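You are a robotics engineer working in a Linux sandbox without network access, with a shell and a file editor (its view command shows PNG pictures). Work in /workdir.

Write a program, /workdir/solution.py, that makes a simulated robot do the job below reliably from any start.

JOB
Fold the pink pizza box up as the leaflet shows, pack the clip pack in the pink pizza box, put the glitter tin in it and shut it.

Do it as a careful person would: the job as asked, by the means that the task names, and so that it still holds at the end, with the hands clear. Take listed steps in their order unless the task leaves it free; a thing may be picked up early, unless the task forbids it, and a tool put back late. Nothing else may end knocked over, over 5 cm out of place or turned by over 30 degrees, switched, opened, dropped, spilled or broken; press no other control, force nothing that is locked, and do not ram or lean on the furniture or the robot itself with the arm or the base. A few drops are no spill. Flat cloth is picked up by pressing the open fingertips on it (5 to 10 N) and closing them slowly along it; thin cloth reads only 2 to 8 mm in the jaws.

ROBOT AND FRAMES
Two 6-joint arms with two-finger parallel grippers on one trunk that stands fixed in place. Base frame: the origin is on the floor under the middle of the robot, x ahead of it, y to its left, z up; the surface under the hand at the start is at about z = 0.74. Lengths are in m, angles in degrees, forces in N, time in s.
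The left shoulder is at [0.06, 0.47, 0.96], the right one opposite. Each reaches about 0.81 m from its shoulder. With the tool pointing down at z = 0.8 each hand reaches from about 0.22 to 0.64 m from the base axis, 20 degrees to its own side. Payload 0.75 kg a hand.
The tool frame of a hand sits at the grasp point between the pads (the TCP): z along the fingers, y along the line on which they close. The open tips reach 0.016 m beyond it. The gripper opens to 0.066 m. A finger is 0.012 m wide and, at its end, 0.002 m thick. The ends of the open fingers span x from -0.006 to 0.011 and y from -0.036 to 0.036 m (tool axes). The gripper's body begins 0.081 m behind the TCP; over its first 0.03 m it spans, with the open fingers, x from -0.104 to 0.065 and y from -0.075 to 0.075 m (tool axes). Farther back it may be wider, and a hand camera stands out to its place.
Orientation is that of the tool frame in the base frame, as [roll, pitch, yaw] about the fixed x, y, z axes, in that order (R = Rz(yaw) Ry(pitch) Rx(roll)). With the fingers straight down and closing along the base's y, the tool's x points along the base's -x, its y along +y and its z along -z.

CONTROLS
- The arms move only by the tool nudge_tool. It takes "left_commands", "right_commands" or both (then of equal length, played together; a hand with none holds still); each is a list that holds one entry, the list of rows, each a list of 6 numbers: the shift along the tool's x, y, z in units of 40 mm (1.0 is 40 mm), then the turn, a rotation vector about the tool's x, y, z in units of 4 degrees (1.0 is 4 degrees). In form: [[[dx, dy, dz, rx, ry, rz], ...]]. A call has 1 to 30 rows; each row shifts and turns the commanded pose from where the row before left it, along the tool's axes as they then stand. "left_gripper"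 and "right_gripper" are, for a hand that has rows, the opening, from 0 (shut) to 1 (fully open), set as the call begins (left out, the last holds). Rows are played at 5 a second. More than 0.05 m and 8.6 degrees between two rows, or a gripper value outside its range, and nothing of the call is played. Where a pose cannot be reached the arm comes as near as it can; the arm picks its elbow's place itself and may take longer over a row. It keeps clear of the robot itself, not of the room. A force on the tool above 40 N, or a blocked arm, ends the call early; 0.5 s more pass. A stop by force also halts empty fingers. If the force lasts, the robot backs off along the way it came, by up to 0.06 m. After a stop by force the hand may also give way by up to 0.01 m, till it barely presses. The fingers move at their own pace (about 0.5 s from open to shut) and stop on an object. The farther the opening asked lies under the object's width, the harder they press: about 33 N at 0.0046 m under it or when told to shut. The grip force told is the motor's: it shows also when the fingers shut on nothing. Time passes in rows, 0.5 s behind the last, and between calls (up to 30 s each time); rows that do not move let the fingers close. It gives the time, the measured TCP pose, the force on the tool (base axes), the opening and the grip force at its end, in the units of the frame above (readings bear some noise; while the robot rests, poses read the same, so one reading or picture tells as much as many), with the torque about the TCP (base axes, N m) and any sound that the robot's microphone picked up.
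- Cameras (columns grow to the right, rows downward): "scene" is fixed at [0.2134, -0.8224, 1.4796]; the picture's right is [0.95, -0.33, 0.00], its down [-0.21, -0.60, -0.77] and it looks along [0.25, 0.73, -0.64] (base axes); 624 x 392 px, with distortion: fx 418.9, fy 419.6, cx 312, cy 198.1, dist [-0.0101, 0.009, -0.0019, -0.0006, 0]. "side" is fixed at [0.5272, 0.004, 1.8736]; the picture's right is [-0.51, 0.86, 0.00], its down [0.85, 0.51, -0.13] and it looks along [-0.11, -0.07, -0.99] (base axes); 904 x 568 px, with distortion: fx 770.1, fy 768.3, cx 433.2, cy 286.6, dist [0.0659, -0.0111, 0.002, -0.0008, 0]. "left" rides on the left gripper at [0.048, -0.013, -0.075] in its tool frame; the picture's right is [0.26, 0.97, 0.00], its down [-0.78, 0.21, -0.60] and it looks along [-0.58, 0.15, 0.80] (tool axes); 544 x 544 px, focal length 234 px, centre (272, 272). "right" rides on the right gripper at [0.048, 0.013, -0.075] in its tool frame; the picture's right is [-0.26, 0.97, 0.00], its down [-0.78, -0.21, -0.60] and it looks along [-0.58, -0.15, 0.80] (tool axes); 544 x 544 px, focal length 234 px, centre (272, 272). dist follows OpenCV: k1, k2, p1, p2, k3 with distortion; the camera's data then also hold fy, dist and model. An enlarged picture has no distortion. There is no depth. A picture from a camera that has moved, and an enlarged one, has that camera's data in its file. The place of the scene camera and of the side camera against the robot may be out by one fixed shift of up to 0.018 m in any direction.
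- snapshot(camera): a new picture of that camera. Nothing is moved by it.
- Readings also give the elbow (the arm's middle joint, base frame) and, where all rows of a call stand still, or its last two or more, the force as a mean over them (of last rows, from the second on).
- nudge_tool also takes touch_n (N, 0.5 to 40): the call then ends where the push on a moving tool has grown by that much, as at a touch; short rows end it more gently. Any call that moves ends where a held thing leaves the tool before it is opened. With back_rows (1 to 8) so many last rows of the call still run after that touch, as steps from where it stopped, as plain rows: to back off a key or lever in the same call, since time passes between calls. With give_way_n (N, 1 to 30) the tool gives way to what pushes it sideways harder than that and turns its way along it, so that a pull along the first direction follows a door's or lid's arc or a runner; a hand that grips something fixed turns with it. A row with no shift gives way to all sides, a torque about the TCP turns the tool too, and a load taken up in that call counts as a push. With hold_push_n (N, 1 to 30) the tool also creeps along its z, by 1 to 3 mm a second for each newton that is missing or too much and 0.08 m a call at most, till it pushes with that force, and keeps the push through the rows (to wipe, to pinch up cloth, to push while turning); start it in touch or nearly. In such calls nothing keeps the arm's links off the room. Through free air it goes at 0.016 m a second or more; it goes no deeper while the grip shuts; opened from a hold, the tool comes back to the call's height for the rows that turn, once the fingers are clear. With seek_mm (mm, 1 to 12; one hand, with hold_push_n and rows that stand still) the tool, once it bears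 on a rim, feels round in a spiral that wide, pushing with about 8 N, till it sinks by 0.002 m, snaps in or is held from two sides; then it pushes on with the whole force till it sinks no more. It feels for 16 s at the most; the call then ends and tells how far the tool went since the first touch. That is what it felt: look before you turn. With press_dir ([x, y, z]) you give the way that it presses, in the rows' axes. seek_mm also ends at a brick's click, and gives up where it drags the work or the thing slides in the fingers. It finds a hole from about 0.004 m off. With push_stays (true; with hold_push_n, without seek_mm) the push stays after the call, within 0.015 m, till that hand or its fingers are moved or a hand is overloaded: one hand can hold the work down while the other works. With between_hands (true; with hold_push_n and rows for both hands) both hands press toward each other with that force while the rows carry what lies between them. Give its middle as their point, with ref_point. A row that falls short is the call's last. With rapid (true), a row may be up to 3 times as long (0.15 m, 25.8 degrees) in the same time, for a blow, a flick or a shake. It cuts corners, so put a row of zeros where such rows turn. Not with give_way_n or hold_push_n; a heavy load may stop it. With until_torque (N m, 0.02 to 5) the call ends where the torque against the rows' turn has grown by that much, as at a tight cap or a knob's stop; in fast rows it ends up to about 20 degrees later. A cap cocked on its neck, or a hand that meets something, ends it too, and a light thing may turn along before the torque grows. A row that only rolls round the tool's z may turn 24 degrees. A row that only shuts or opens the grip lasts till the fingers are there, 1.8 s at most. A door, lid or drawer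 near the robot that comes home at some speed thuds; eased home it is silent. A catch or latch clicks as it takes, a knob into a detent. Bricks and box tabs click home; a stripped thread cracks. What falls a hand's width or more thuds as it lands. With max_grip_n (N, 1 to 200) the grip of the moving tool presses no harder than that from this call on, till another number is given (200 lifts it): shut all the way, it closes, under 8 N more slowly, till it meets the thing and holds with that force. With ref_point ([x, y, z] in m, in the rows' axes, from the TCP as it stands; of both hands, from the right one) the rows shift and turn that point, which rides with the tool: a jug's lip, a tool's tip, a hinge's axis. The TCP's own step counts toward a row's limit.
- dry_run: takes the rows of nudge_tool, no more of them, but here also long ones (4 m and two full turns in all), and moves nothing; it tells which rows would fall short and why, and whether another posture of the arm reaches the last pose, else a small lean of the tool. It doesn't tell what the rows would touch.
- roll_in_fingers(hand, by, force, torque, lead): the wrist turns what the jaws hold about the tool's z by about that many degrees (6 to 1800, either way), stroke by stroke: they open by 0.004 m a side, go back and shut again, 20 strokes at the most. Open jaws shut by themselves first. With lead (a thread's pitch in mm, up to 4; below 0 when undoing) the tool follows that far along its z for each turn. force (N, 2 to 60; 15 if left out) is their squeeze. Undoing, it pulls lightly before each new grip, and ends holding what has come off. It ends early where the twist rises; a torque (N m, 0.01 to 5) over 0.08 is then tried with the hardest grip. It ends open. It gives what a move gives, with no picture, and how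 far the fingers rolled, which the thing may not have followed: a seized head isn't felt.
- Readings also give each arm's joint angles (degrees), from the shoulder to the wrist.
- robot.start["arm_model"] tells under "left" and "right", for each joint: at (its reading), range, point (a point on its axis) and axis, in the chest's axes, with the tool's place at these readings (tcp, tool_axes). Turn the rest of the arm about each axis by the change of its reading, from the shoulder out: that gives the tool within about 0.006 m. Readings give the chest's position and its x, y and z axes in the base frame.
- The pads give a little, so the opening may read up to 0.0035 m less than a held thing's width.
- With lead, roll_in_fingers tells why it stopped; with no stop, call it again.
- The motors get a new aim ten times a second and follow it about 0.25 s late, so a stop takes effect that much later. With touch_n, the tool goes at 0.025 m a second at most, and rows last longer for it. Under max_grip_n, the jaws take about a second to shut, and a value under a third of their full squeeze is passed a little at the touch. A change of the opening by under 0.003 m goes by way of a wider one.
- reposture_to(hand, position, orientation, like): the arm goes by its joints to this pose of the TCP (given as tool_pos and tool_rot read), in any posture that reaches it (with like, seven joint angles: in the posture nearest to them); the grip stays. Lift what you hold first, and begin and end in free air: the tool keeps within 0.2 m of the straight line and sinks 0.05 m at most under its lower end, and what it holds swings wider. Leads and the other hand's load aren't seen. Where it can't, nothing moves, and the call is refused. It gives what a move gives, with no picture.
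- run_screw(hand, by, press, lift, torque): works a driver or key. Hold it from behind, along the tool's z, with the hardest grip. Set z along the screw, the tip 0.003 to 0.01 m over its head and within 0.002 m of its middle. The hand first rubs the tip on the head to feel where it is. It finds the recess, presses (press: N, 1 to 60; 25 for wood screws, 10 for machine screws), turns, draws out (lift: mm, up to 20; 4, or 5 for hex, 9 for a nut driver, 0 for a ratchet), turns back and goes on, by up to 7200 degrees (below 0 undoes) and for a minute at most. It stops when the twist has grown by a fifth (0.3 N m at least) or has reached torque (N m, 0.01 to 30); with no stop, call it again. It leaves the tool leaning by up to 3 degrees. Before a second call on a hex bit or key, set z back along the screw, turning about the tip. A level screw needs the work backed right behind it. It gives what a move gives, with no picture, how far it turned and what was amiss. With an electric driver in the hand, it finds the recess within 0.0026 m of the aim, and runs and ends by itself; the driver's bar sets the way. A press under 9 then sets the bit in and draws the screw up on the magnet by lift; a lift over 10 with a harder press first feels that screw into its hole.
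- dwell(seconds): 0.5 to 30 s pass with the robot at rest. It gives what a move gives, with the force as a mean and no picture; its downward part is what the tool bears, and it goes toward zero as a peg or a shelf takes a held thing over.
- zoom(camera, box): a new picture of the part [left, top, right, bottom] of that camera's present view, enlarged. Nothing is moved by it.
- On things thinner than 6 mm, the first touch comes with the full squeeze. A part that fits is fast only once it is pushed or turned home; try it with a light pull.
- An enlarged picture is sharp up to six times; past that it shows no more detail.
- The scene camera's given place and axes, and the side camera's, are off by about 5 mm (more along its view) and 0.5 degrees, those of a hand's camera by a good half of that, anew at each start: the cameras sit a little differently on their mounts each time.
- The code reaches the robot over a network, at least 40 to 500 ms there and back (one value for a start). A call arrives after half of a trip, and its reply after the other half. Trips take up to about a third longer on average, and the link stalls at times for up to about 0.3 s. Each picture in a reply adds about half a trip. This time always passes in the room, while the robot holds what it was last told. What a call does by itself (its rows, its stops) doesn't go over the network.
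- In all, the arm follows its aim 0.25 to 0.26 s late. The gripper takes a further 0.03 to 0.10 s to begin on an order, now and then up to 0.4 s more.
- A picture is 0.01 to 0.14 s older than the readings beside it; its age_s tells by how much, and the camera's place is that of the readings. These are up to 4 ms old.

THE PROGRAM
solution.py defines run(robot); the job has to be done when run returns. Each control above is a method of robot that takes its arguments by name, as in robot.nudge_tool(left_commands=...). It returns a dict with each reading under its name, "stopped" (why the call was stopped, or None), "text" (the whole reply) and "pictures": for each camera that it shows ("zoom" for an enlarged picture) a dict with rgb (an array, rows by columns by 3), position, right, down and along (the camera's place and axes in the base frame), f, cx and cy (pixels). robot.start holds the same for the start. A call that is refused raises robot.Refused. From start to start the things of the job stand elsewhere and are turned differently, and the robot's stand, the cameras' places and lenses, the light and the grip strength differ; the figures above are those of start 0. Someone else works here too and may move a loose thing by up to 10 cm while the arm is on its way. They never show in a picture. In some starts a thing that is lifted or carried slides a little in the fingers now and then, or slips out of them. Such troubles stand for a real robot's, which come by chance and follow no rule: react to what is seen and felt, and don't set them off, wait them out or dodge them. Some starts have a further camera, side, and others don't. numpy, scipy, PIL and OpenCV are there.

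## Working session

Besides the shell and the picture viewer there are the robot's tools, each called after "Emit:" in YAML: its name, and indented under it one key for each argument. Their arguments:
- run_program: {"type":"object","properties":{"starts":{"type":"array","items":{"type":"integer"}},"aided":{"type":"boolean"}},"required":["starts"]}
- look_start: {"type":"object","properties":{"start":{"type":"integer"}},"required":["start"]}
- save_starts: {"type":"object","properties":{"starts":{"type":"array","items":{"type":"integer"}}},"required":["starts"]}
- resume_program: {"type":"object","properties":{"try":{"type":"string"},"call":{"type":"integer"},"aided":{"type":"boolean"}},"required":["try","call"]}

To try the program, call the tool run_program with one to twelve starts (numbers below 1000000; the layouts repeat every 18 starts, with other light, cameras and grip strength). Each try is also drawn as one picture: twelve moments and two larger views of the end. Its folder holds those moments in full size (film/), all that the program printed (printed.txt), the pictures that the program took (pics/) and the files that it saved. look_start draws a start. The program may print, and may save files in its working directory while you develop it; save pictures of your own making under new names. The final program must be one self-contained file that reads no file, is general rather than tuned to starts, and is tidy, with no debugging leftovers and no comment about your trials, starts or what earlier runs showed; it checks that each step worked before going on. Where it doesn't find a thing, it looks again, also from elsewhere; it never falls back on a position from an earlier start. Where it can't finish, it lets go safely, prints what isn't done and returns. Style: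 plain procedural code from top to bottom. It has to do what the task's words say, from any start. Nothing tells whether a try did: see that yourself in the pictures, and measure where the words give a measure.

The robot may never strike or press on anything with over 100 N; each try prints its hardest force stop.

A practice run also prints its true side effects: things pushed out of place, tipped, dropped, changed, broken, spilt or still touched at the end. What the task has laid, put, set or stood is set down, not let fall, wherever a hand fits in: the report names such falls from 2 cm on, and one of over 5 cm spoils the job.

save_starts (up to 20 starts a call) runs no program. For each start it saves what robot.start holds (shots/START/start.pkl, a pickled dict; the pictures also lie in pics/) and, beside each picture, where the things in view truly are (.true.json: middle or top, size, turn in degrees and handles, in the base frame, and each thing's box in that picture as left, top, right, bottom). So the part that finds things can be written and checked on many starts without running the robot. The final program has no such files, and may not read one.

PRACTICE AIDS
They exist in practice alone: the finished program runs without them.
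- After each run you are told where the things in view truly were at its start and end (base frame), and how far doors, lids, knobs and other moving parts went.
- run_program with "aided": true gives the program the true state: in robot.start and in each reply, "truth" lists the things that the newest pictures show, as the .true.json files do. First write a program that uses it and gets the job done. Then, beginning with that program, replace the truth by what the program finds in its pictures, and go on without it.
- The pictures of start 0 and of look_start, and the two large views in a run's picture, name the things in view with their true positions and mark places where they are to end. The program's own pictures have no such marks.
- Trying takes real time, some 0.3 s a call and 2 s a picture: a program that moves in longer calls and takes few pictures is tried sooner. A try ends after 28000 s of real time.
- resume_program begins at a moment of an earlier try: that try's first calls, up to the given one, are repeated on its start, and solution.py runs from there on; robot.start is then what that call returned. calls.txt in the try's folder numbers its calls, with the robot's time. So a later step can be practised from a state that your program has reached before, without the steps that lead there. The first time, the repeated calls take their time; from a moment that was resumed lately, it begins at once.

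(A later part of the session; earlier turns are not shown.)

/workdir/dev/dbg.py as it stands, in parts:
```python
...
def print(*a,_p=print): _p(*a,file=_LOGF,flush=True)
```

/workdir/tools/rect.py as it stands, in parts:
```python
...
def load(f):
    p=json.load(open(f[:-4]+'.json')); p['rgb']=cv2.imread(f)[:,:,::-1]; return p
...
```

```bash
cd /workdir && ls -la . dev tools && cat dev/arm.py
```

```text
.:
total 72
drwxr-xr-x  9 agent agent  4096 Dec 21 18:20 .
drwxr-xr-x 22 root  root   4096 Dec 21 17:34 ..
drwxr-xr-x  2 agent agent  4096 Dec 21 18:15 dev
-rwxr-xr-x  1 agent agent   196 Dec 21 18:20 lg.sh
-rwxr-xr-x  1 agent agent   111 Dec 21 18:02 mk.sh
drwxr-xr-x  2 agent agent  4096 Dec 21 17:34 pics
drwxr-xr-x 11 agent agent  4096 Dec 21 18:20 runs
drwxr-xr-x 20 agent agent  4096 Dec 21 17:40 shots
-rw-r--r--  1 agent agent 21131 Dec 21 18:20 solution.py
drwxr-xr-x  3 agent agent  4096 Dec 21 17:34 start0
drwxr-xr-x  2 agent agent  4096 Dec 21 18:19 tools
drwxr-xr-x  2 agent agent  4096 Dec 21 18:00 view

dev:
total 52
drwxr-xr-x 2 agent agent  4096 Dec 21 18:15 .
drwxr-xr-x 9 agent agent  4096 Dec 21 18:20 ..
-rw-r--r-- 1 agent agent 10761 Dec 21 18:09 arm.py
-rw-r--r-- 1 agent agent  4946 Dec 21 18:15 cal0.py
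-rw-r--r-- 1 agent agent  1677 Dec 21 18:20 dbg.py
-rw-r--r-- 1 agent agent  1218 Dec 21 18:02 e1.py
-rw-r--r-- 1 agent agent  1692 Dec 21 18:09 e2.py
-rw-r--r-- 1 agent agent  1275 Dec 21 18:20 e3.py
-rw-r--r-- 1 agent agent  1950 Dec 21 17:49 lib0.py
-rw-r--r-- 1 agent agent  2472 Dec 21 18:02 model0.py

tools:
total 56
drwxr-xr-x 2 agent agent 4096 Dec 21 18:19 .
drwxr-xr-x 9 agent agent 4096 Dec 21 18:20 ..
-rw-r--r-- 1 agent agent 3419 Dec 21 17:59 calib.py
-rw-r--r-- 1 agent agent 1747 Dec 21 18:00 calib2.py
-rw-r--r-- 1 agent agent  925 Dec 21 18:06 fing.py
-rw-r--r-- 1 agent agent 1246 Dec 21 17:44 geo.py
-rw-r--r-- 1 agent agent  463 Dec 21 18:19 m.py
-rw-r--r-- 1 agent agent 1133 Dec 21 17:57 maps.py
-rw-r--r-- 1 agent agent  701 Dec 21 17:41 mont.py
-rw-r--r-- 1 agent agent  523 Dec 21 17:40 ov.py
-rw-r--r-- 1 agent agent 1543 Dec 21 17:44 rect.py
-rw-r--r-- 1 agent agent 1256 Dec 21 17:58 servo.py
-rw-r--r-- 1 agent agent  613 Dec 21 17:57 servo2.py
-rw-r--r-- 1 agent agent 1245 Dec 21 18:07 servo3.py
import numpy as np
import cv2
from scipy.spatial.transform import Rotation

HANDS = ('left', 'right')
SIDE = {'left': 1, 'right': -1}
JOINTS = [0, 1, 3, 4, 5, 6]
DEADBAND = np.radians([0.10, 0.07, 0.38, 0.14, 0.17, 0.15])
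STIFFNESS = np.array([200.0, 280.0, 240.0, 25.0, 45.0, 25.0])
TIP = np.array([0.0025, 0.0, 0.016])
EX, EY, EZ = np.eye(3)
ARM = {}
WORLD = {}


class GiveUp(Exception):
    pass


def turn(vector):
    return cv2.Rodrigues(np.asarray(vector, float))[0]


def turn_of(matrix):
    return Rotation.from_matrix(matrix).as_rotvec()


def about(axis, degrees):
    return turn(np.asarray(axis, float) * np.radians(degrees))


def unit(vector):
    vector = np.asarray(vector, float)
    return vector / np.linalg.norm(vector)


def cross(a, b):
    return np.stack([a[..., 1] * b[..., 2] - a[..., 2] * b[..., 1],
                     a[..., 2] * b[..., 0] - a[..., 0] * b[..., 2],
                     a[..., 0] * b[..., 1] - a[..., 1] * b[..., 0]], -1)


def chain(hand, q):
    """Pose of the fingertips, and axis and point of each joint, at joint angles q."""
    arm = ARM[hand]
    R, t, axes, points = np.eye(3), np.zeros(3), [], []
    for axis, point, angle in zip(arm['axes'], arm['points'], q - arm['at']):
        axes.append(R @ axis)
        points.append(R @ point + t)
        step = turn(axis * angle)
        t = t + R @ (point - step @ point)
        R = R @ step
    return R @ arm['tip'] + t, R @ arm['tool'], np.array(axes), np.array(points)


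def solve_joints(hand, pose, seed):
    """Joint angles for a fingertip pose, and by how much they miss it."""
    q = seed.copy()
    for _ in range(40):
        p, R, axes, points = chain(hand, q)
        miss = np.r_[pose[0] - p, 0.3 * turn_of(pose[1] @ R.T)]
        if np.abs(miss).max() < 2e-6:
            break
        J = np.vstack([cross(axes, p - points).T, 0.3 * axes.T])
        step = np.linalg.solve(J.T @ J + 1e-6 * np.eye(6), J.T @ miss)
        q = np.clip(q + step * min(1, 0.3 / (np.abs(step).max() + 1e-12)), *ARM[hand]['limits'])
    return q, np.abs(miss).max()


def take_readings(reply):
    WORLD['reply'] = reply
    for hand in HANDS:
        R = Rotation.from_euler('xyz', reply[hand + '_tool_rot'], degrees=True).as_matrix()
        read = np.radians(np.array(reply[hand + '_joint angles'])[JOINTS])
        fine, _ = solve_joints(hand, (np.array(reply[hand + '_tool_pos']) + R @ TIP, R), read)
        ARM[hand]['q'] = fine if np.abs(fine - read).max() < 0.004 else read
        ARM[hand]['width'] = reply[hand + '_gripper_width']
        ARM[hand]['force'] = np.array(reply.get(hand + '_mean force', reply[hand + '_force']))


def set_up(robot):
    WORLD['robot'] = robot
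    chest = np.array(robot.start['chest position'])
    for hand in HANDS:
        model = robot.start['arm_model'][hand]
        axes = np.array(model['axis'])[JOINTS]
        tool = Rotation.from_matrix(np.array(model['tool_axes']).T).as_matrix()
        limits = np.radians(np.array(model['range'])[JOINTS].T + [[4], [-4]])
        limits[0, 2] = np.radians(24)
        ARM[hand] = {'at': np.radians(np.array(model['at'])[JOINTS]), 'tool': tool, 'limits': limits,
                     'axes': axes / np.linalg.norm(axes, axis=1)[:, None],
                     'points': np.array(model['point'])[JOINTS] + chest,
                     'tip': np.array(model['tcp']) + chest + tool @ TIP,
                     'offset': np.zeros(6), 'mount': np.zeros(6), 'foot': np.zeros(6), 'lean': np.zeros(6),
                     'bias': np.zeros(6), 'push': np.zeros(3)}
    take_readings(robot.start)
    for hand in HANDS:
        ARM[hand]['aim'] = ARM[hand]['q'].copy()
        ARM[hand]['sent'] = ARM[hand]['q'].copy()


def true_pose(hand, q=None):
    """Calibrated fingertip pose at joint readings q (the present ones if left out)."""
    arm = ARM[hand]
    p, R = chain(hand, (arm['q'] if q is None else q) + arm['offset'])[:2]
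    F, foot = turn(arm['foot'][3:]), arm['points'][1]
    return F @ (p - foot) + foot + arm['foot'][:3], F @ R


def joints_for(hand, pose, seed):
    """Joint readings at which the fingertips truly have this pose, and the miss."""
    arm = ARM[hand]
    F, foot = turn(arm['foot'][3:]), arm['points'][1]
    q, miss = solve_joints(hand, (F.T @ (pose[0] - arm['foot'][:3] - foot) + foot, F.T @ pose[1]), seed + arm['offset'])
    return q - arm['offset'], miss


def aimed(hand):
    return true_pose(hand, ARM[hand]['aim'])


def jump(hand, q):
    """Go to q by the joints; this also fixes the robot's commanded pose to a known one."""
    p, R = chain(hand, q)[:2]
    like = np.insert(np.degrees(q), 2, 0.0)
    reply = WORLD['robot'].reposture_to(hand=hand, position=list(map(float, p - R @ TIP)), like=list(map(float, like)),
                                        orientation=list(map(float, Rotation.from_matrix(R).as_euler('xyz', degrees=True))))
    take_readings(reply)
    ARM[hand].update(aim=q.copy(), sent=q.copy(), lean=np.zeros(6), bias=np.zeros(6), push=np.zeros(3))


def order_for(hand, q, push):
    """The joint command that brings the arm to q, against its sag and friction, and makes the tips push."""
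    arm = ARM[hand]
    p, _, axes, points = chain(hand, q)
    masses = ((0.8, (points[1] + points[2]) / 2, 2), (0.7, (points[2] + points[4]) / 2, 3),
              (0.9, 0.65 * points[4] + 0.35 * p, 3))
    weight = np.zeros(6)
    for mass, centre, joints in masses:
        weight[1:joints] += cross(axes, centre - points)[1:joints, 2] * mass * -9.8
    load = cross(axes, p - points) @ push
    band = DEADBAND + np.radians([0, 0.095 * abs(weight[1] + 0.5 * load[1]), 0, 0, 0, 0])
    arm['lean'] = np.clip(arm['lean'] + 6 * (q - arm['aim']) / band, -1, 1)
    arm['aim'] = q
    return q + arm['lean'] * band - np.radians(0.13) * weight + load / STIFFNESS + arm['bias']


def play(paths, grip=None, rest=0, push=None, **options):
    """Play joint paths, one row for each entry; push gives the force that the tips exert at the end."""
    count = max(len(path) for path in paths.values()) + rest
    sent = {}
    for hand, path in paths.items():
        arm, sent[hand] = ARM[hand], []
        forces = np.array((push or {}).get(hand, arm['push']), float)
        if forces.ndim == 1:
            forces = np.linspace(arm['push'], forces, len(path) + 1)[1:]
        for k in np.minimum(np.arange(count), len(path) - 1):
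            sent[hand].append(order_for(hand, path[k], forces[k]))
        arm['push'] = forces[-1]
    for first in range(0, count, 30):
        call = dict(options)
        for hand in paths:
            p, R = chain(hand, ARM[hand]['sent'])[:2]
            rows = []
            for q in sent[hand][first:first + 30]:
                p2, R2 = chain(hand, q)[:2]
                shift = R.T @ (p2 - R2 @ TIP - p + R @ TIP)
                rows.append(list(map(float, np.r_[shift / 0.04, np.degrees(turn_of(R.T @ R2)) / 4])))
                p, R, ARM[hand]['sent'] = p2, R2, q
            call[hand + '_commands'] = [rows]
            if grip and hand in grip:
                call[hand + '_gripper'] = float(np.clip(grip[hand] / 0.066, 0, 1))
        reply = WORLD['robot'].nudge_tool(**call)
        take_readings(reply)
        odd = [line for line in reply['text'].split('\n') if 'out of reach' in line]
        if reply['stopped'] or odd:
            print('CUT', reply['stopped'], odd)
            for hand in paths:
                ARM[hand].update(aim=ARM[hand]['q'].copy(), sent=ARM[hand]['q'].copy(), lean=np.zeros(6), push=np.zeros(3))
            return False
    return True


def line(hand, poses, step=0.02, twist=6.0, start=None):
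    """Joint path along straight lines through fingertip poses."""
    q = ARM[hand]['aim'] if start is None else start
    p, R = true_pose(hand, q)
    path = []
    for p2, R2 in poses:
        spin = turn_of(R2 @ R.T)
        count = int(max(1, np.ceil(np.linalg.norm(p2 - p) / step - 1e-3), np.ceil(np.degrees(np.linalg.norm(spin)) / twist - 1e-3)))
        for k in range(1, count + 1):
            q, miss = joints_for(hand, (p + (p2 - p) * k / count, turn(spin * k / count) @ R), q)
            if miss > 0.001:
                raise GiveUp('the %s hand cannot reach %s' % (hand, np.round(p2, 3)))
            path.append(q)
        p, R = p2, R2
    return path


def sweep(hand, goal, start=None):
    """Joint path straight in the joints to the joint angles goal."""
    start = ARM[hand]['aim'] if start is None else start
    marks = [chain(hand, start + (goal - start) * k / 8)[:2] for k in range(9)]
    count = max(max(np.linalg.norm(b[0] - a[0]) / 0.03, np.degrees(np.linalg.norm(turn_of(b[1] @ a[1].T))) / 6.5)
                for a, b in zip(marks, marks[1:]))
    count = int(max(1, np.ceil(8 * count)))
    return [start + (goal - start) * k / count for k in range(1, count + 1)]


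def posture(hand, pose):
    """Joint angles for a pose with the elbow up and the wrist not flipped."""
    arm = ARM[hand]
    way = pose[0] - arm['points'][1]
    best = None
    for roll in (0, -100, 100):
        seed = np.radians([-SIDE[hand] * np.degrees(np.arctan2(way[1], way[0])), 25, 85, 0, 55, roll])
        q, miss = joints_for(hand, pose, seed)
        if miss < 0.001 and abs(q[3]) < np.radians(110):
            return q
    return best


def tool_axes(pointing, camera_side):
    """Tool orientation from the way the fingers point and the side on which the camera sits."""
    z = unit(pointing)
    x = unit(camera_side - z * (z @ camera_side))
    return np.column_stack([x, np.cross(z, x), z])


def radial(hand, point):
    return unit((np.asarray(point) - ARM[hand]['points'][1]) * [1, 1, 0])


def leaning(hand, point, tilt, roll=0.0, skew=0.0):
    """Orientation with the fingers down, tilted away from the shoulder and rolled about themselves."""
    out = about(EZ, skew) @ radial(hand, point)
    R = tool_axes(out * np.sin(np.radians(tilt)) - EZ * np.cos(np.radians(tilt)), -out)
    return R @ about(EZ, roll)


def move(hand, poses, step=0.02, twist=6.0, grip=None, rest=0, push=None, **options):
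    return play({hand: line(hand, poses, step, twist)}, None if grip is None else {hand: grip}, rest,
                None if push is None else {hand: push}, **options)


def trim(hand):
    """After a move in free air, take what the joints missed into the next commands."""
    arm = ARM[hand]
    arm['bias'] = arm['bias'] + 0.6 * np.clip(arm['aim'] - arm['q'], -0.02, 0.02) * (np.abs(arm['lean']) > 0.9)


def travel(goals, grip=None, rest=0):
    paths = {}
    for hand, pose in goals.items():
        q = posture(hand, pose)
        if q is None:
            raise GiveUp('the %s hand cannot reach %s' % (hand, np.round(pose[0], 3)))
        paths[hand] = sweep(hand, q)
    return play(paths, grip, rest)
```

```bash
cd /workdir && cat dev/model0.py dev/dbg.py dev/cal0.py dev/e3.py && cat mk.sh lg.sh tools/m.py
```

```text
TABLE=0.74; TH=0.003
def mirror(pts): return [(-u,v) for u,v in pts]
def sym(pts): return pts+mirror(pts)[::-1]
PANELS={'base':(None,None,None,sym([(101.5,-106.5),(101.5,106.5)])),
 'front':('base',(0,106.5),(1,0),sym([(101.5,106.5),(103,114),(103,155.7)])),
 'top':('front',(0,155.7),(1,0),sym([(99,155.7),(99,162.4)])),
 'inner':('top',(0,162.4),(1,0),sym([(99,162.4),(96,209.5),(73,209.5),(71,212.5),(41,212.5),(39,209.5)])),
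 'back':('base',(0,-106.5),(-1,0),sym([(102,-155.8),(102,-106.5)])),
 'lid':('back',(0,-155.8),(-1,0),sym([(98,-359),(98,-155.8)])),
 'flap':('lid',(0,-359),(-1,0),sym([(81,-400.5),(93,-359)]))}
for _n,_s in (('far',1),('near',-1)):
    _m=(lambda p:p) if _s>0 else mirror
    PANELS[_n]=('base',(_s*101.5,0),(0,-_s),_m([(101.5,-103.2),(150.7,-103.2),(150.7,103.2),(101.5,103.2)]))
    PANELS[_n+'_fe']=(_n,(0,103.2),(1,0),_m([(104.5,103.2),(149,103.2),(149,143.5),(139,163),(104.5,163)]))
    PANELS[_n+'_be']=(_n,(0,-103.2),(-1,0),_m([(104.5,-103.2),(104.5,-159.5),(139,-159.5),(149,-139),(149,-103.2)]))
    PANELS[_n+'_wing']=('lid',(_s*97,0),(0,-_s),_m([(98,-162),(98,-352),(138.5,-337),(138.5,-207),(131,-191),(122,-178),(113,-168.5),(106,-163.5)]))
def project(p,P):
    d=np.asarray(P)-np.array(p['position'])
    z=np.maximum(d@np.array(p['along']),1e-4); x=d@np.array(p['right'])/z; y=d@np.array(p['down'])/z
    if p.get('dist') is not None:
        k1,k2,p1,p2,k3=p['dist']; r=np.minimum(x*x+y*y,2); g=1+k1*r+k2*r*r+k3*r**3
        x,y=x*g+2*p1*x*y+p2*(r+2*x*x), y*g+p1*(r+2*y*y)+2*p2*x*y
    return np.stack([p['f']*x+p['cx'],p.get('fy',p['f'])*y+p['cy']],-1)
def truth_box(truth):
    th={t['name']:t for t in truth}; b=th['pink pizza box']; c=np.array(b['centre'])[:2]
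    loc={'back wall':(0,-131.2),'front wall':(0,131.2),'inner wall':(0,186.4),'lid':(0,-257.4),'left side':(126,0),'right side':(-126,0),'lid flap':(0,-379.6),'left back ear':(126,-130.7),'right back ear':(-126,-130.7),'left front ear':(126,132.4),'right front ear':(-126,132.4)}
    A=[(0,0)];B=[c]
    if all(abs(t.get('now',0))<1 for t in truth):
      for k,v in loc.items():
        if 'pink pizza box '+k in th: A.append(v);B.append(th['pink pizza box '+k]['centre'][:2])
    if len(A)<3: return np.r_[c,np.radians(b['yaw']+180+180)%(2*np.pi)-np.pi]
    A=np.array(A)/1000;B=np.array(B); a=A-A.mean(0); bb=B-B.mean(0)
    y=np.arctan2((a[:,0]*bb[:,1]-a[:,1]*bb[:,0]).sum(),(a*bb).sum()); R=turn([0,0,y])[:2,:2]
    return np.r_[B.mean(0)-R@A.mean(0),y]
import pickle, time
np.set_printoptions(precision=1,suppress=True,linewidth=200)
LOG=[]
SHORT={'right side':'near','left side':'far','right front ear':'near_fe','left front ear':'far_fe','right back ear':'near_be','left back ear':'far_be','front wall':'front','wall top':'top','inner wall':'inner','back wall':'back','lid':'lid','right lid wing':'near_wing','left lid wing':'far_wing','lid flap':'flap'}
def true_angles(truth=None):
    truth=truth or WORLD['reply'].get('truth',[])
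    return {SHORT[t['name'][15:]]:t['now'] for t in truth if 'now' in t and t['name'][15:] in SHORT}
def true_box(truth=None):
    truth=truth or WORLD['reply'].get('truth',[])
    b=[t for t in truth if t['name']=='pink pizza box']
    return (b[0]['centre'],b[0]['yaw'],b[0]['tilt']) if b else None
def local(p):
    b=WORLD['box']; return turn([0,0,-b[2]])@(p-[b[0],b[1],TABLE])*1000
def say(tag,hand=None):
    r=WORLD['reply']; s='%-10s t%.0f '%(tag,r['time'])
    for h in ([hand] if hand else []):
        s+='%s tip %s aim %s F %s w %.1f '%(h[0],local(true_pose(h)[0]),local(aimed(h)[0]),ARM[h]['force'],1000*ARM[h]['width'])
    s+=' '.join(('%s=%.1f' if kv[1]<10 else '%s=%.0f')%kv for kv in sorted(true_angles().items()) if abs(kv[1])>.7)
    if true_box(): b=true_box(); s+=' B%d,%d,%d %.0f t%d'%(*(np.array(b[0])*1000+[0,0,-740]),b[1]%360-180,b[2])
    s+=' '.join(l for l in r['text'].split('\n') if not l.startswith(('left','right','time','chest')))
    print(s)
def save_state(name='state.pkl'):
    pickle.dump((ARM,{k:v for k,v in WORLD.items() if k not in('robot','reply')},LOG),open(name,'wb'))
_LOGF=open('log.txt','w')
def print(*a,_p=print): _p(*a,file=_LOGF,flush=True)
def outline():
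    S=4; m=np.zeros((700*S,400*S),np.uint8); P=[];N=[]
    for k,v in PANELS.items(): cv2.fillPoly(m,[np.round((np.array(v[3])+[200,450])*S).astype(np.int32)],1)
    for k,v in PANELS.items():
        p=np.array(v[3],float); sg=np.sign(cv2.contourArea(p.astype(np.float32),True))
        for a,b in zip(p,np.roll(p,-1,0)):
            L=np.linalg.norm(b-a)
            if L<8: continue
            n=sg*np.array([b[1]-a[1],a[0]-b[0]])/L
            for t in np.linspace(3/L,1-3/L,int(L/5)+1):
                q=a+(b-a)*t; o=[((q+n*d+[200,450])*S).astype(int) for d in (1,4,8)]
                if not any(m[c[1],c[0]] for c in o): P.append(q);N.append(n)
    return np.c_[np.array(P)/1000,np.full(len(P),TH)],np.c_[N,np.zeros(len(P))]
OP,ON=outline()
def moved(p,x):
    R=turn(x[3:]); q=dict(p); q['position']=np.array(p['position'])+x[:3]
    for k in ('right','down','along'): q[k]=R@np.array(p[k])
    return q
def fit_cam(p,box):
    Rb=turn([0,0,box[2]]); W=OP@Rb.T+[box[0],box[1],TABLE]; N=ON@Rb.T
    im=p['rgb'].astype(np.float32); pk=cv2.GaussianBlur(im[...,0]-im[...,1],(0,0),0.7); lum=im.max(2); x=np.zeros(6)
    for rng in (45,30,20,12,8,5,3,3):
        c=moved(p,x); a=project(c,W); t=project(c,W+np.cross(N,[0,0,1])*1e-3)-a; n=np.c_[t[:,1],-t[:,0]]; n/=np.linalg.norm(n,axis=1)[:,None]+1e-9
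        n*=np.sign((n*(project(c,W+N*1e-3)-a)).sum(1))[:,None]
        s=np.arange(-rng-3,rng+3.1,.5); m=(a[:,None]+n[:,None]*s[None,:,None]-0.5).astype(np.float32)
        v=cv2.remap(pk,m[...,0],m[...,1],cv2.INTER_LINEAR,borderMode=cv2.BORDER_REPLICATE); l=cv2.remap(lum,m[...,0],m[...,1],cv2.INTER_LINEAR)
        g=(v[:,4:-8]-v[:,8:-4])*(l[:,12:]>55)*(v[:,:-12]>20)*(v[:,12:]<10); k=g.argmax(1).clip(1,g.shape[1]-2); I=np.arange(len(k))
        den=g[I,k-1]-2*g[I,k]+g[I,k+1]; d=s[6:-6][k]+.25*np.clip((g[I,k-1]-g[I,k+1])/np.minimum(den,-1e-3),-2,2)
        ok=(g[I,k]>10)&(a>4).all(1)&(a<540).all(1)
        J=np.stack([((project(moved(p,x+e*1e-4),W)-a)*n).sum(1)/1e-4 for e in np.eye(6)],1)[ok]; d=d[ok]; dx=np.zeros(6)
        Pi=np.diag(1/np.array([.02]*3+[.1]*3)**2)*max(1,rng/2)**2
        for it in range(8):
            w=1/(1+((d-J@dx)/(rng/6))**2); H=(J.T*w)@J+Pi; dx=np.linalg.solve(H,(J.T*w)@d-Pi@x)
        x=x+dx
    return x,ok.sum(),np.median(np.abs(d-J@dx)),np.linalg.inv(H)*.3**2
def camera_of(hand,pic,q):
    p,R=chain(hand,q)[:2]; P,T=true_pose(hand,q); m=ARM[hand]['mount']; M=T@turn(m[3:])@R.T
    c=dict(pic); c['position']=P+T@(R.T@(np.array(pic['position'])-p)+m[:3])
    for k in ('right','down','along'): c[k]=M@np.array(pic[k])
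    return c
def calibrate0():
    box=WORLD['box']; c=np.array([box[0],box[1],TABLE]); shots={h:[] for h in HANDS}
    for k,(dx,dy,z,tilt,roll) in enumerate([(0,.2,.2,0,0),(.05,.16,.17,15,70),(-.02,.22,.14,20,-60),(.06,.16,.2,-8,20),(0,.16,.12,25,140),(0.02,.2,.16,0,-130)]):
        g={}
        for h in HANDS:
            p=np.array([.36+dx,(SIDE[h]*dy-.04 if h=='right' else dy-.05),TABLE+z]); g[h]=(p,leaning(h,p,tilt,roll))
        travel(g,rest=1)
        for h in HANDS:
            pic=WORLD['robot'].snapshot(camera=h)['pictures'][h]; x,n,res,C=fit_cam(pic,box)
            0 and print(h,k,n,'%.2f'%res,np.degrees(ARM[h]['aim']-ARM[h]['q'])*10)
            if n>60 and res<.25: shots[h].append((pic,ARM[h]['q'].copy(),moved(pic,x),C+np.diag([.0004]*3+[.001]*3)**2))
    pr=np.r_[[.03]*6,[.003]*3,[.005]*3,[.002]*3,[.003]*3]
    for h in HANDS:
        def res(x):
            ARM[h].update(offset=x[:6],mount=x[6:12],foot=x[12:]); out=[x/pr]
            for pic,q,m,C in shots[h]:
                c=camera_of(h,pic,q); A=np.array([c[k] for k in('right','down','along')]); B=np.array([m[k] for k in('right','down','along')])
                out.append(np.linalg.solve(np.linalg.cholesky(C),np.r_[c['position']-m['position'],turn_of(A.T@B)]))
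            return np.hstack(out)
        x=np.zeros(18)
        for it in range(4):
            r=res(x); J=np.stack([(res(x+e*1e-5)-r)/1e-5 for e in np.eye(18)],1); x=x-np.linalg.lstsq(J,r,rcond=None)[0]
        r=res(x); print(h,'off',np.degrees(x[:6]),'mount',x[6:9]*1000,np.degrees(x[9:12]),'foot',x[12:15]*1000,np.degrees(x[15:]),'chi %.2f'%r[18:].std())
def at(u,v,z):
    b=WORLD['box']; return turn([0,0,b[2]])@np.array([u,v,z])/1000+[b[0],b[1],TABLE]
def way(u,v,z):
    return turn([0,0,WORLD['box'][2]])@np.array([u,v,z],float)

def begin(robot):
    set_up(robot); WORLD['box']=truth_box(robot.start['truth'])
    for h in HANDS:
        p=np.array([.33,SIDE[h]*.2,.98]); jump(h,posture(h,(p,leaning(h,p,0))))
    calibrate0(); save_state()
def tb():
    b=true_box()
    if b: WORLD['box']=np.r_[b[0][:2],np.radians(b[1]+360)%(2*np.pi)-np.pi]
def zoom_at(cam,p,half=60):
    c=project(WORLD['cams'][cam],p); H,W=WORLD['cams'][cam]['rgb'].shape[:2]; c=np.clip(c,half,[W-half,H-half])
    r=WORLD['robot'].zoom(camera=cam,box=[int(c[0]-half),int(c[1]-half),int(c[0]+half),int(c[1]+half)]); return r
def run(robot):
    begin(robot); WORLD['cams']=robot.start['pictures']
    L,h='left','right'
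    p=at(60,150,110); travel({L:(p,tool_axes(way(0.3,-.9,-.8),way(0,1,0)))},grip={L:.066})
    for s,G,N,top,tilt in ((1,8,15,2,.3),(1,8,15,2,.0),(1,8,15,5,.0),(1,12,18,9,0),(1,12,18,15,0)):
        tb(); R0=tool_axes(way(0,tilt,-1),way(0,-1,0))
        def P(u,z,roll,w): # inner fingertip
            R=about(way(0,1,0),-s*roll)@R0
            return (at(s*u,-70,z)+R[:,1]*np.sign(R[:,1]@way(s,0,0))*w/2,R)
        z=4+4*tilt
        travel({h:P(90,40,-3,.066)},grip={h:.066})
        robot.snapshot(camera='side')
        move(h,[P(90,15,-3,.066)]); trim(h)
        move(h,[P(90,z,-3,.066)],step=.004)
        move(h,[P(90,z,-3,.066)],push=[0,0,-N*.6]); say('press',h)
        move(h,[P(90,z,-3,.066)],grip=0,max_grip_n=G,rest=3); say('grip',h); print(WORLD['reply']['right_grip_force'])
        w=ARM[h]['width']; u=90+33-w*500
        for a in np.arange(-1,top+.1,3 if top>2 else 1.5):
            move(h,[P(u,z,a,w)],twist=4,push=[0,0,-N*.8]); say('roll%d'%a,h)
        move(h,[P(u,z,top,w)],grip=.066,max_grip_n=200,rest=2,push=[0,0,-3]); say('open',h)
        move(h,[P(u+3,40,top,.066)],push=[0,0,0]); say('up',h)
        take_readings(robot.dwell(seconds=5)); say('5s')
#!/bin/bash
cd /workdir; cat "$@" > solution.py; python3 -c "import ast;ast.parse(open('solution.py').read())"
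#!/bin/bash
cd /workdir; date; n=$(ls runs | tail -1 | cut -d_ -f1); for d in runs/${n}_*; do echo $d; tail -5 $d/printed.txt | cut -c1-200; grep -v ' off \[' $d/log.txt | cut -c1-${1:-170}; done
import sys,glob,cv2; sys.path.insert(0,'tools'); from mont import mont
a=sys.argv[1:]; d=sorted(glob.glob('runs/*'))[-1]
if a[0].startswith('runs/'): d=a.pop(0)
cols=int(a.pop(0)); w=int(a.pop(0)); fs=[]
for k in a: fs+=sorted(glob.glob(f'{d}/pics/{k}*.png')) or sorted(glob.glob(f'{d}/{k}*.png'))
ims=[]
for f in fs:
    im=cv2.imread(f); cv2.putText(im,f.split('/')[-1][:-4],(5,22),0,.7,(0,255,255),2); ims.append(im)
cv2.imwrite('view/a.png',mont(ims,cols,w))
```

View /workdir/start0/pics/000_side.png

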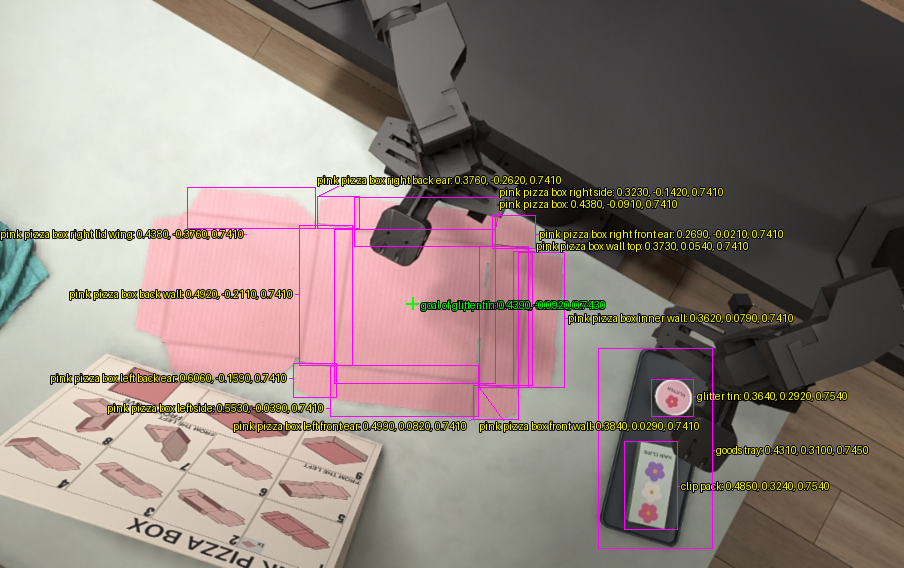

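View /workdir/start0/pics/000_scene.png

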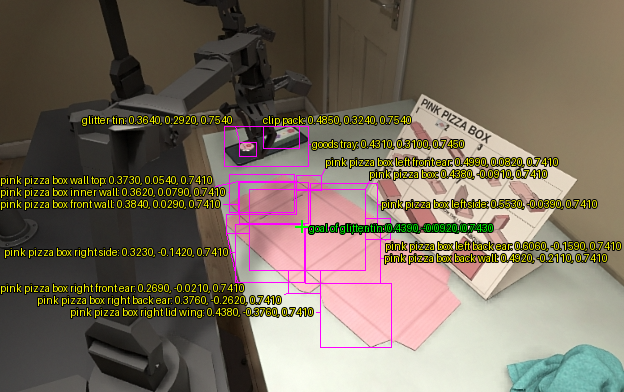

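```bash
cd /workdir && ./lg.sh 200; ls runs; ls runs/$(ls runs | tail -1) runs/$(ls runs | tail -1)/pics; cat runs/$(ls runs | tail -1)/calls.txt | head -40 | cut -c1-150; python3 -c "
import json
for t in json.load(open('shots/17/pics/000_side.true.json')) : print(t)
" 2>/dev/null | cut -c1-400
```

```text
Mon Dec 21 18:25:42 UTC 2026
runs/009_start17
press      t50 r tip [124.1 -70.5   4.1] aim [123.  -70.    3.5] F [-3.4 -1.2 14.9] w 65.8  B391,-77,1 -1 t0
grip       t56 r tip [125.1 -70.7   4. ] aim [123.  -70.    3.5] F [ 0.2  0.2 15. ] w 58.8  B394,-77,1 0 t0
7.4
roll-1     t57 r tip [123.5 -72.    5. ] aim [123.  -70.    4.7] F [6.1 2.8 5.3] w 58.3 far=2.1 B393,-78,1 -1 t0
roll0      t58 r tip [123.1 -72.5   5.6] aim [123.  -70.    5.5] F [5.2 3.5 6.8] w 58.3 far=3.6 B393,-78,1 -1 t0
roll2      t59 r tip [122.9 -73.    6.2] aim [123.  -70.    6.2] F [5.3 2.9 4.8] w 58.2 far=5.2 B392,-78,1 -1 t0
open       t60 r tip [123.4 -72.4   7. ] aim [123.  -70.    6.2] F [2.2 0.7 0.1] w 65.9  B390,-78,1 -1 t0
up         t61 r tip [130.4 -69.1  41.2] aim [129.6 -70.   41.2] F [ 0.2  0.4 -2. ] w 66.0  B390,-78,1 -1 t0
5s         t67  B390,-78,1 -1 t0
press      t71 r tip [121.9 -69.9   2.7] aim [123.  -70.    2.3] F [-4.4 -3.1 17. ] w 65.2  B390,-78,1 -1 t0
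grip       t78 r tip [124.7 -70.1   2.2] aim [123.  -70.    2.3] F [ 0.7 -0.  15.5] w 56.4  B392,-78,1 -1 t0
6.8
roll-1     t78 r tip [123.4 -71.    3.4] aim [123.  -70.    3.5] F [5.9 4.  5.2] w 55.8 far=2.4 B391,-79,1 -2 t0
roll0      t79 r tip [123.  -71.1   3.7] aim [123.  -70.    4.2] F [5.7 3.3 5.6] w 55.8 far=4.2 B391,-79,1 -2 t0
roll2      t80 r tip [123.  -71.2   4.3] aim [123. -70.   5.] F [6.7 4.2 5.5] w 55.9 far=5.4 B391,-79,1 -2 t0
open       t81 r tip [123.6 -71.9   4.9] aim [123. -70.   5.] F [3.7 2.4 0.4] w 66.1  B387,-79,1 -2 t0
up         t82 r tip [131.1 -70.1  40.9] aim [130.8 -70.   41.2] F [-0.1  0.2 -2.3] w 66.1  B387,-79,1 -2 t0
5s         t88  B387,-79,1 -2 t0
press      t92 r tip [123.5 -69.5   2.4] aim [123.  -70.    2.3] F [-0.8 -0.5 17.7] w 65.0  B387,-79,1 -2 t0
grip       t98 r tip [125.1 -69.7   2.3] aim [123.  -70.    2.3] F [ 0.6  0.3 15. ] w 57.6  B390,-79,1 -2 t0
6.7
roll-1     t99 r tip [123.7 -70.8   3.3] aim [123.  -70.    3.5] F [5.7 3.7 4.6] w 57.3 far=2.5 B389,-79,1 -2 t0
roll2      t100 r tip [123.2 -71.1   4.6] aim [123. -70.   5.] F [5.9 2.7 3.9] w 57.4 far=5.8 B389,-80,1 -2 t0
roll5      t101 r tip [122.3 -71.5   6.2] aim [122.9 -70.    6.5] F [5.5 4.3 4.6] w 57.4 far=8.7 B388,-80,1 -2 t0
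open       t102 r tip [122.9 -71.8   6.9] aim [122.9 -70.    6.5] F [2.6 1.4 0.7] w 66.0  B385,-80,1 -3 t0
up         t103 r tip [130.6 -69.7  43.8] aim [130.1 -70.   42.9] F [ 0.4  0.5 -2. ] w 66.0  B385,-80,1 -3 t0
5s         t109  B385,-80,1 -3 t0
press      t113 r tip [124.7 -70.1   2.4] aim [123.  -70.    2.3] F [-4.8 -3.2 19.4] w 65.5  B385,-80,1 -3 t0
grip       t119 r tip [125.8 -70.3   2.3] aim [123.  -70.    2.3] F [ 3.2  1.7 17.9] w 57.0  B388,-80,1 -2 t0
9.7
roll-1     t121 r tip [124.6 -71.9   3.5] aim [123.  -70.    3.5] F [1.8 1.  5.7] w 47.1 far=1.8 B382,-81,1 -3 t0
roll2      t122 r tip [120.3 -72.5   3.9] aim [123. -70.   5.] F [-1.4  0.3  4.6] w 25.2  B379,-80,1 -3 t0
roll5      t123 r tip [117.1 -70.4   3.8] aim [122.9 -70.    6.5] F [-0.1 -0.3  8.9] w 0.1  B388,-79,1 -3 t0
roll8      t124 r tip [117.2 -70.    3.7] aim [122.7 -70.    8. ] F [1.8 2.5 5.2] w 0.1  B388,-79,1 -3 t0
open       t125 r tip [125.6 -72.8   9.2] aim [122.6 -70.    8.5] F [3.5 1.7 1.7] w 66.1  B372,-79,1 -4 t0
up         t126 r tip [131.  -69.9  45.2] aim [130.1 -70.   45.2] F [ 1.1  0.9 -2.3] w 66.1  B372,-79,1 -4 t0
5s         t132  B372,-79,1 -4 t0
press      t136 r tip [122.1 -72.5   2.5] aim [123.  -70.    2.3] F [-5.6 -3.8 20.8] w 64.7  B372,-79,1 -4 t0
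grip       t142 r tip [126.  -72.6   2.2] aim [123.  -70.    2.3] F [ 2.   0.3 18.8] w 54.9  B374,-79,1 -4 t0
9.7
roll-1     t144 r tip [125.3 -74.2   3.6] aim [123.  -70.    3.5] F [4.9 2.1 4.1] w 45.3 far=1.9 B369,-79,1 -4 t0
roll2      t145 r tip [119.9 -72.7   4.2] aim [123. -70.   5.] F [0.4 0.9 4. ] w 22.7  B370,-78,1 -4 t0
roll5      t146 r tip [116.5 -71.1   3.8] aim [122.9 -70.    6.4] F [ 3.3  2.  -0.2] w 0.1  B377,-78,1 -4 t0
roll8      t147 r tip [116.5 -71.2   3.6] aim [122.7 -70.    7.8] F [0.5 1.7 6.4] w 0.1  B377,-78,1 -4 t0
roll11     t148 r tip [116.4 -71.1   3.8] aim [122.5 -70.    9.2] F [2.9 2.6 5.9] w 0.1  B377,-78,1 -4 t0
roll14     t149 r tip [115.7 -71.8   3.9] aim [122.2 -70.   10.6] F [2.9 3.3 3.6] w 0.1  B376,-78,1 -4 t0
open       t150 r tip [124.6 -73.3  12.6] aim [122.1 -70.   11.1] F [3.  1.1 2.5] w 65.4  B361,-77,1 -5 t0
up         t151 r tip [130.8 -69.4  47.3] aim [130.4 -70.   48.5] F [ 0.3 -0.1 -0.9] w 65.7  B360,-77,1 -5 t0
5s         t156  B360,-77,1 -5 t0
002_start0
003_start3
004_start17
005_start15
005_start17
006_start17
007_start17
008_start17
009_start17
runs/009_start17:
calls.txt
film
film.png
log.txt
pics
printed.txt
solution.py
state.pkl

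runs/009_start17/pics:
000_left.json
000_left.png
000_right.json
000_right.png
000_scene.json
000_scene.png
000_side.json
000_side.png
004_left.json
004_left.png
005_right.json
005_right.png
008_left.json
008_left.png
009_right.json
009_right.png
012_left.json
012_left.png
013_right.json
013_right.png
015_left.json
015_left.png
016_right.json
016_right.png
019_left.json
019_left.png
020_right.json
020_right.png
024_left.json
024_left.png
025_right.json
025_right.png
031_side.json
031_side.png
045_side.json
045_side.png
059_side.json
059_side.png
073_side.json
073_side.png
088_side.json
088_side.png
1 1.4 s reposture_to
2 3.0 s reposture_to
3 4.4 s nudge_tool
4 4.5 s snapshot
5 4.8 s snapshot
6 7.9 s nudge_tool
7 8.0 s snapshot
8 8.3 s snapshot
9 13.3 s nudge_tool
10 13.4 s snapshot
11 13.6 s snapshot
12 17.5 s nudge_tool
13 17.6 s snapshot
14 17.8 s snapshot
15 22.8 s nudge_tool
16 22.9 s snapshot
17 23.3 s snapshot
18 30.2 s nudge_tool
19 33.6 s nudge_tool
20 33.7 s snapshot
21 33.9 s snapshot
22 41.4 s nudge_tool
23 43.5 s nudge_tool
24 46.8 s nudge_tool
25 46.9 s snapshot
26 48.0 s nudge_tool
27 49.2 s nudge_tool
28 50.0 s nudge_tool
29 56.3 s nudge_tool
30 57.1 s nudge_tool
31 58.0 s nudge_tool
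32 58.8 s nudge_tool
33 60.0 s nudge_tool
34 61.0 s nudge_tool
35 66.7 s dwell
36 67.9 s nudge_tool
37 68.0 s snapshot
38 69.2 s nudge_tool
39 70.4 s nudge_tool
40 71.2 s nudge_tool
time_s
things
```

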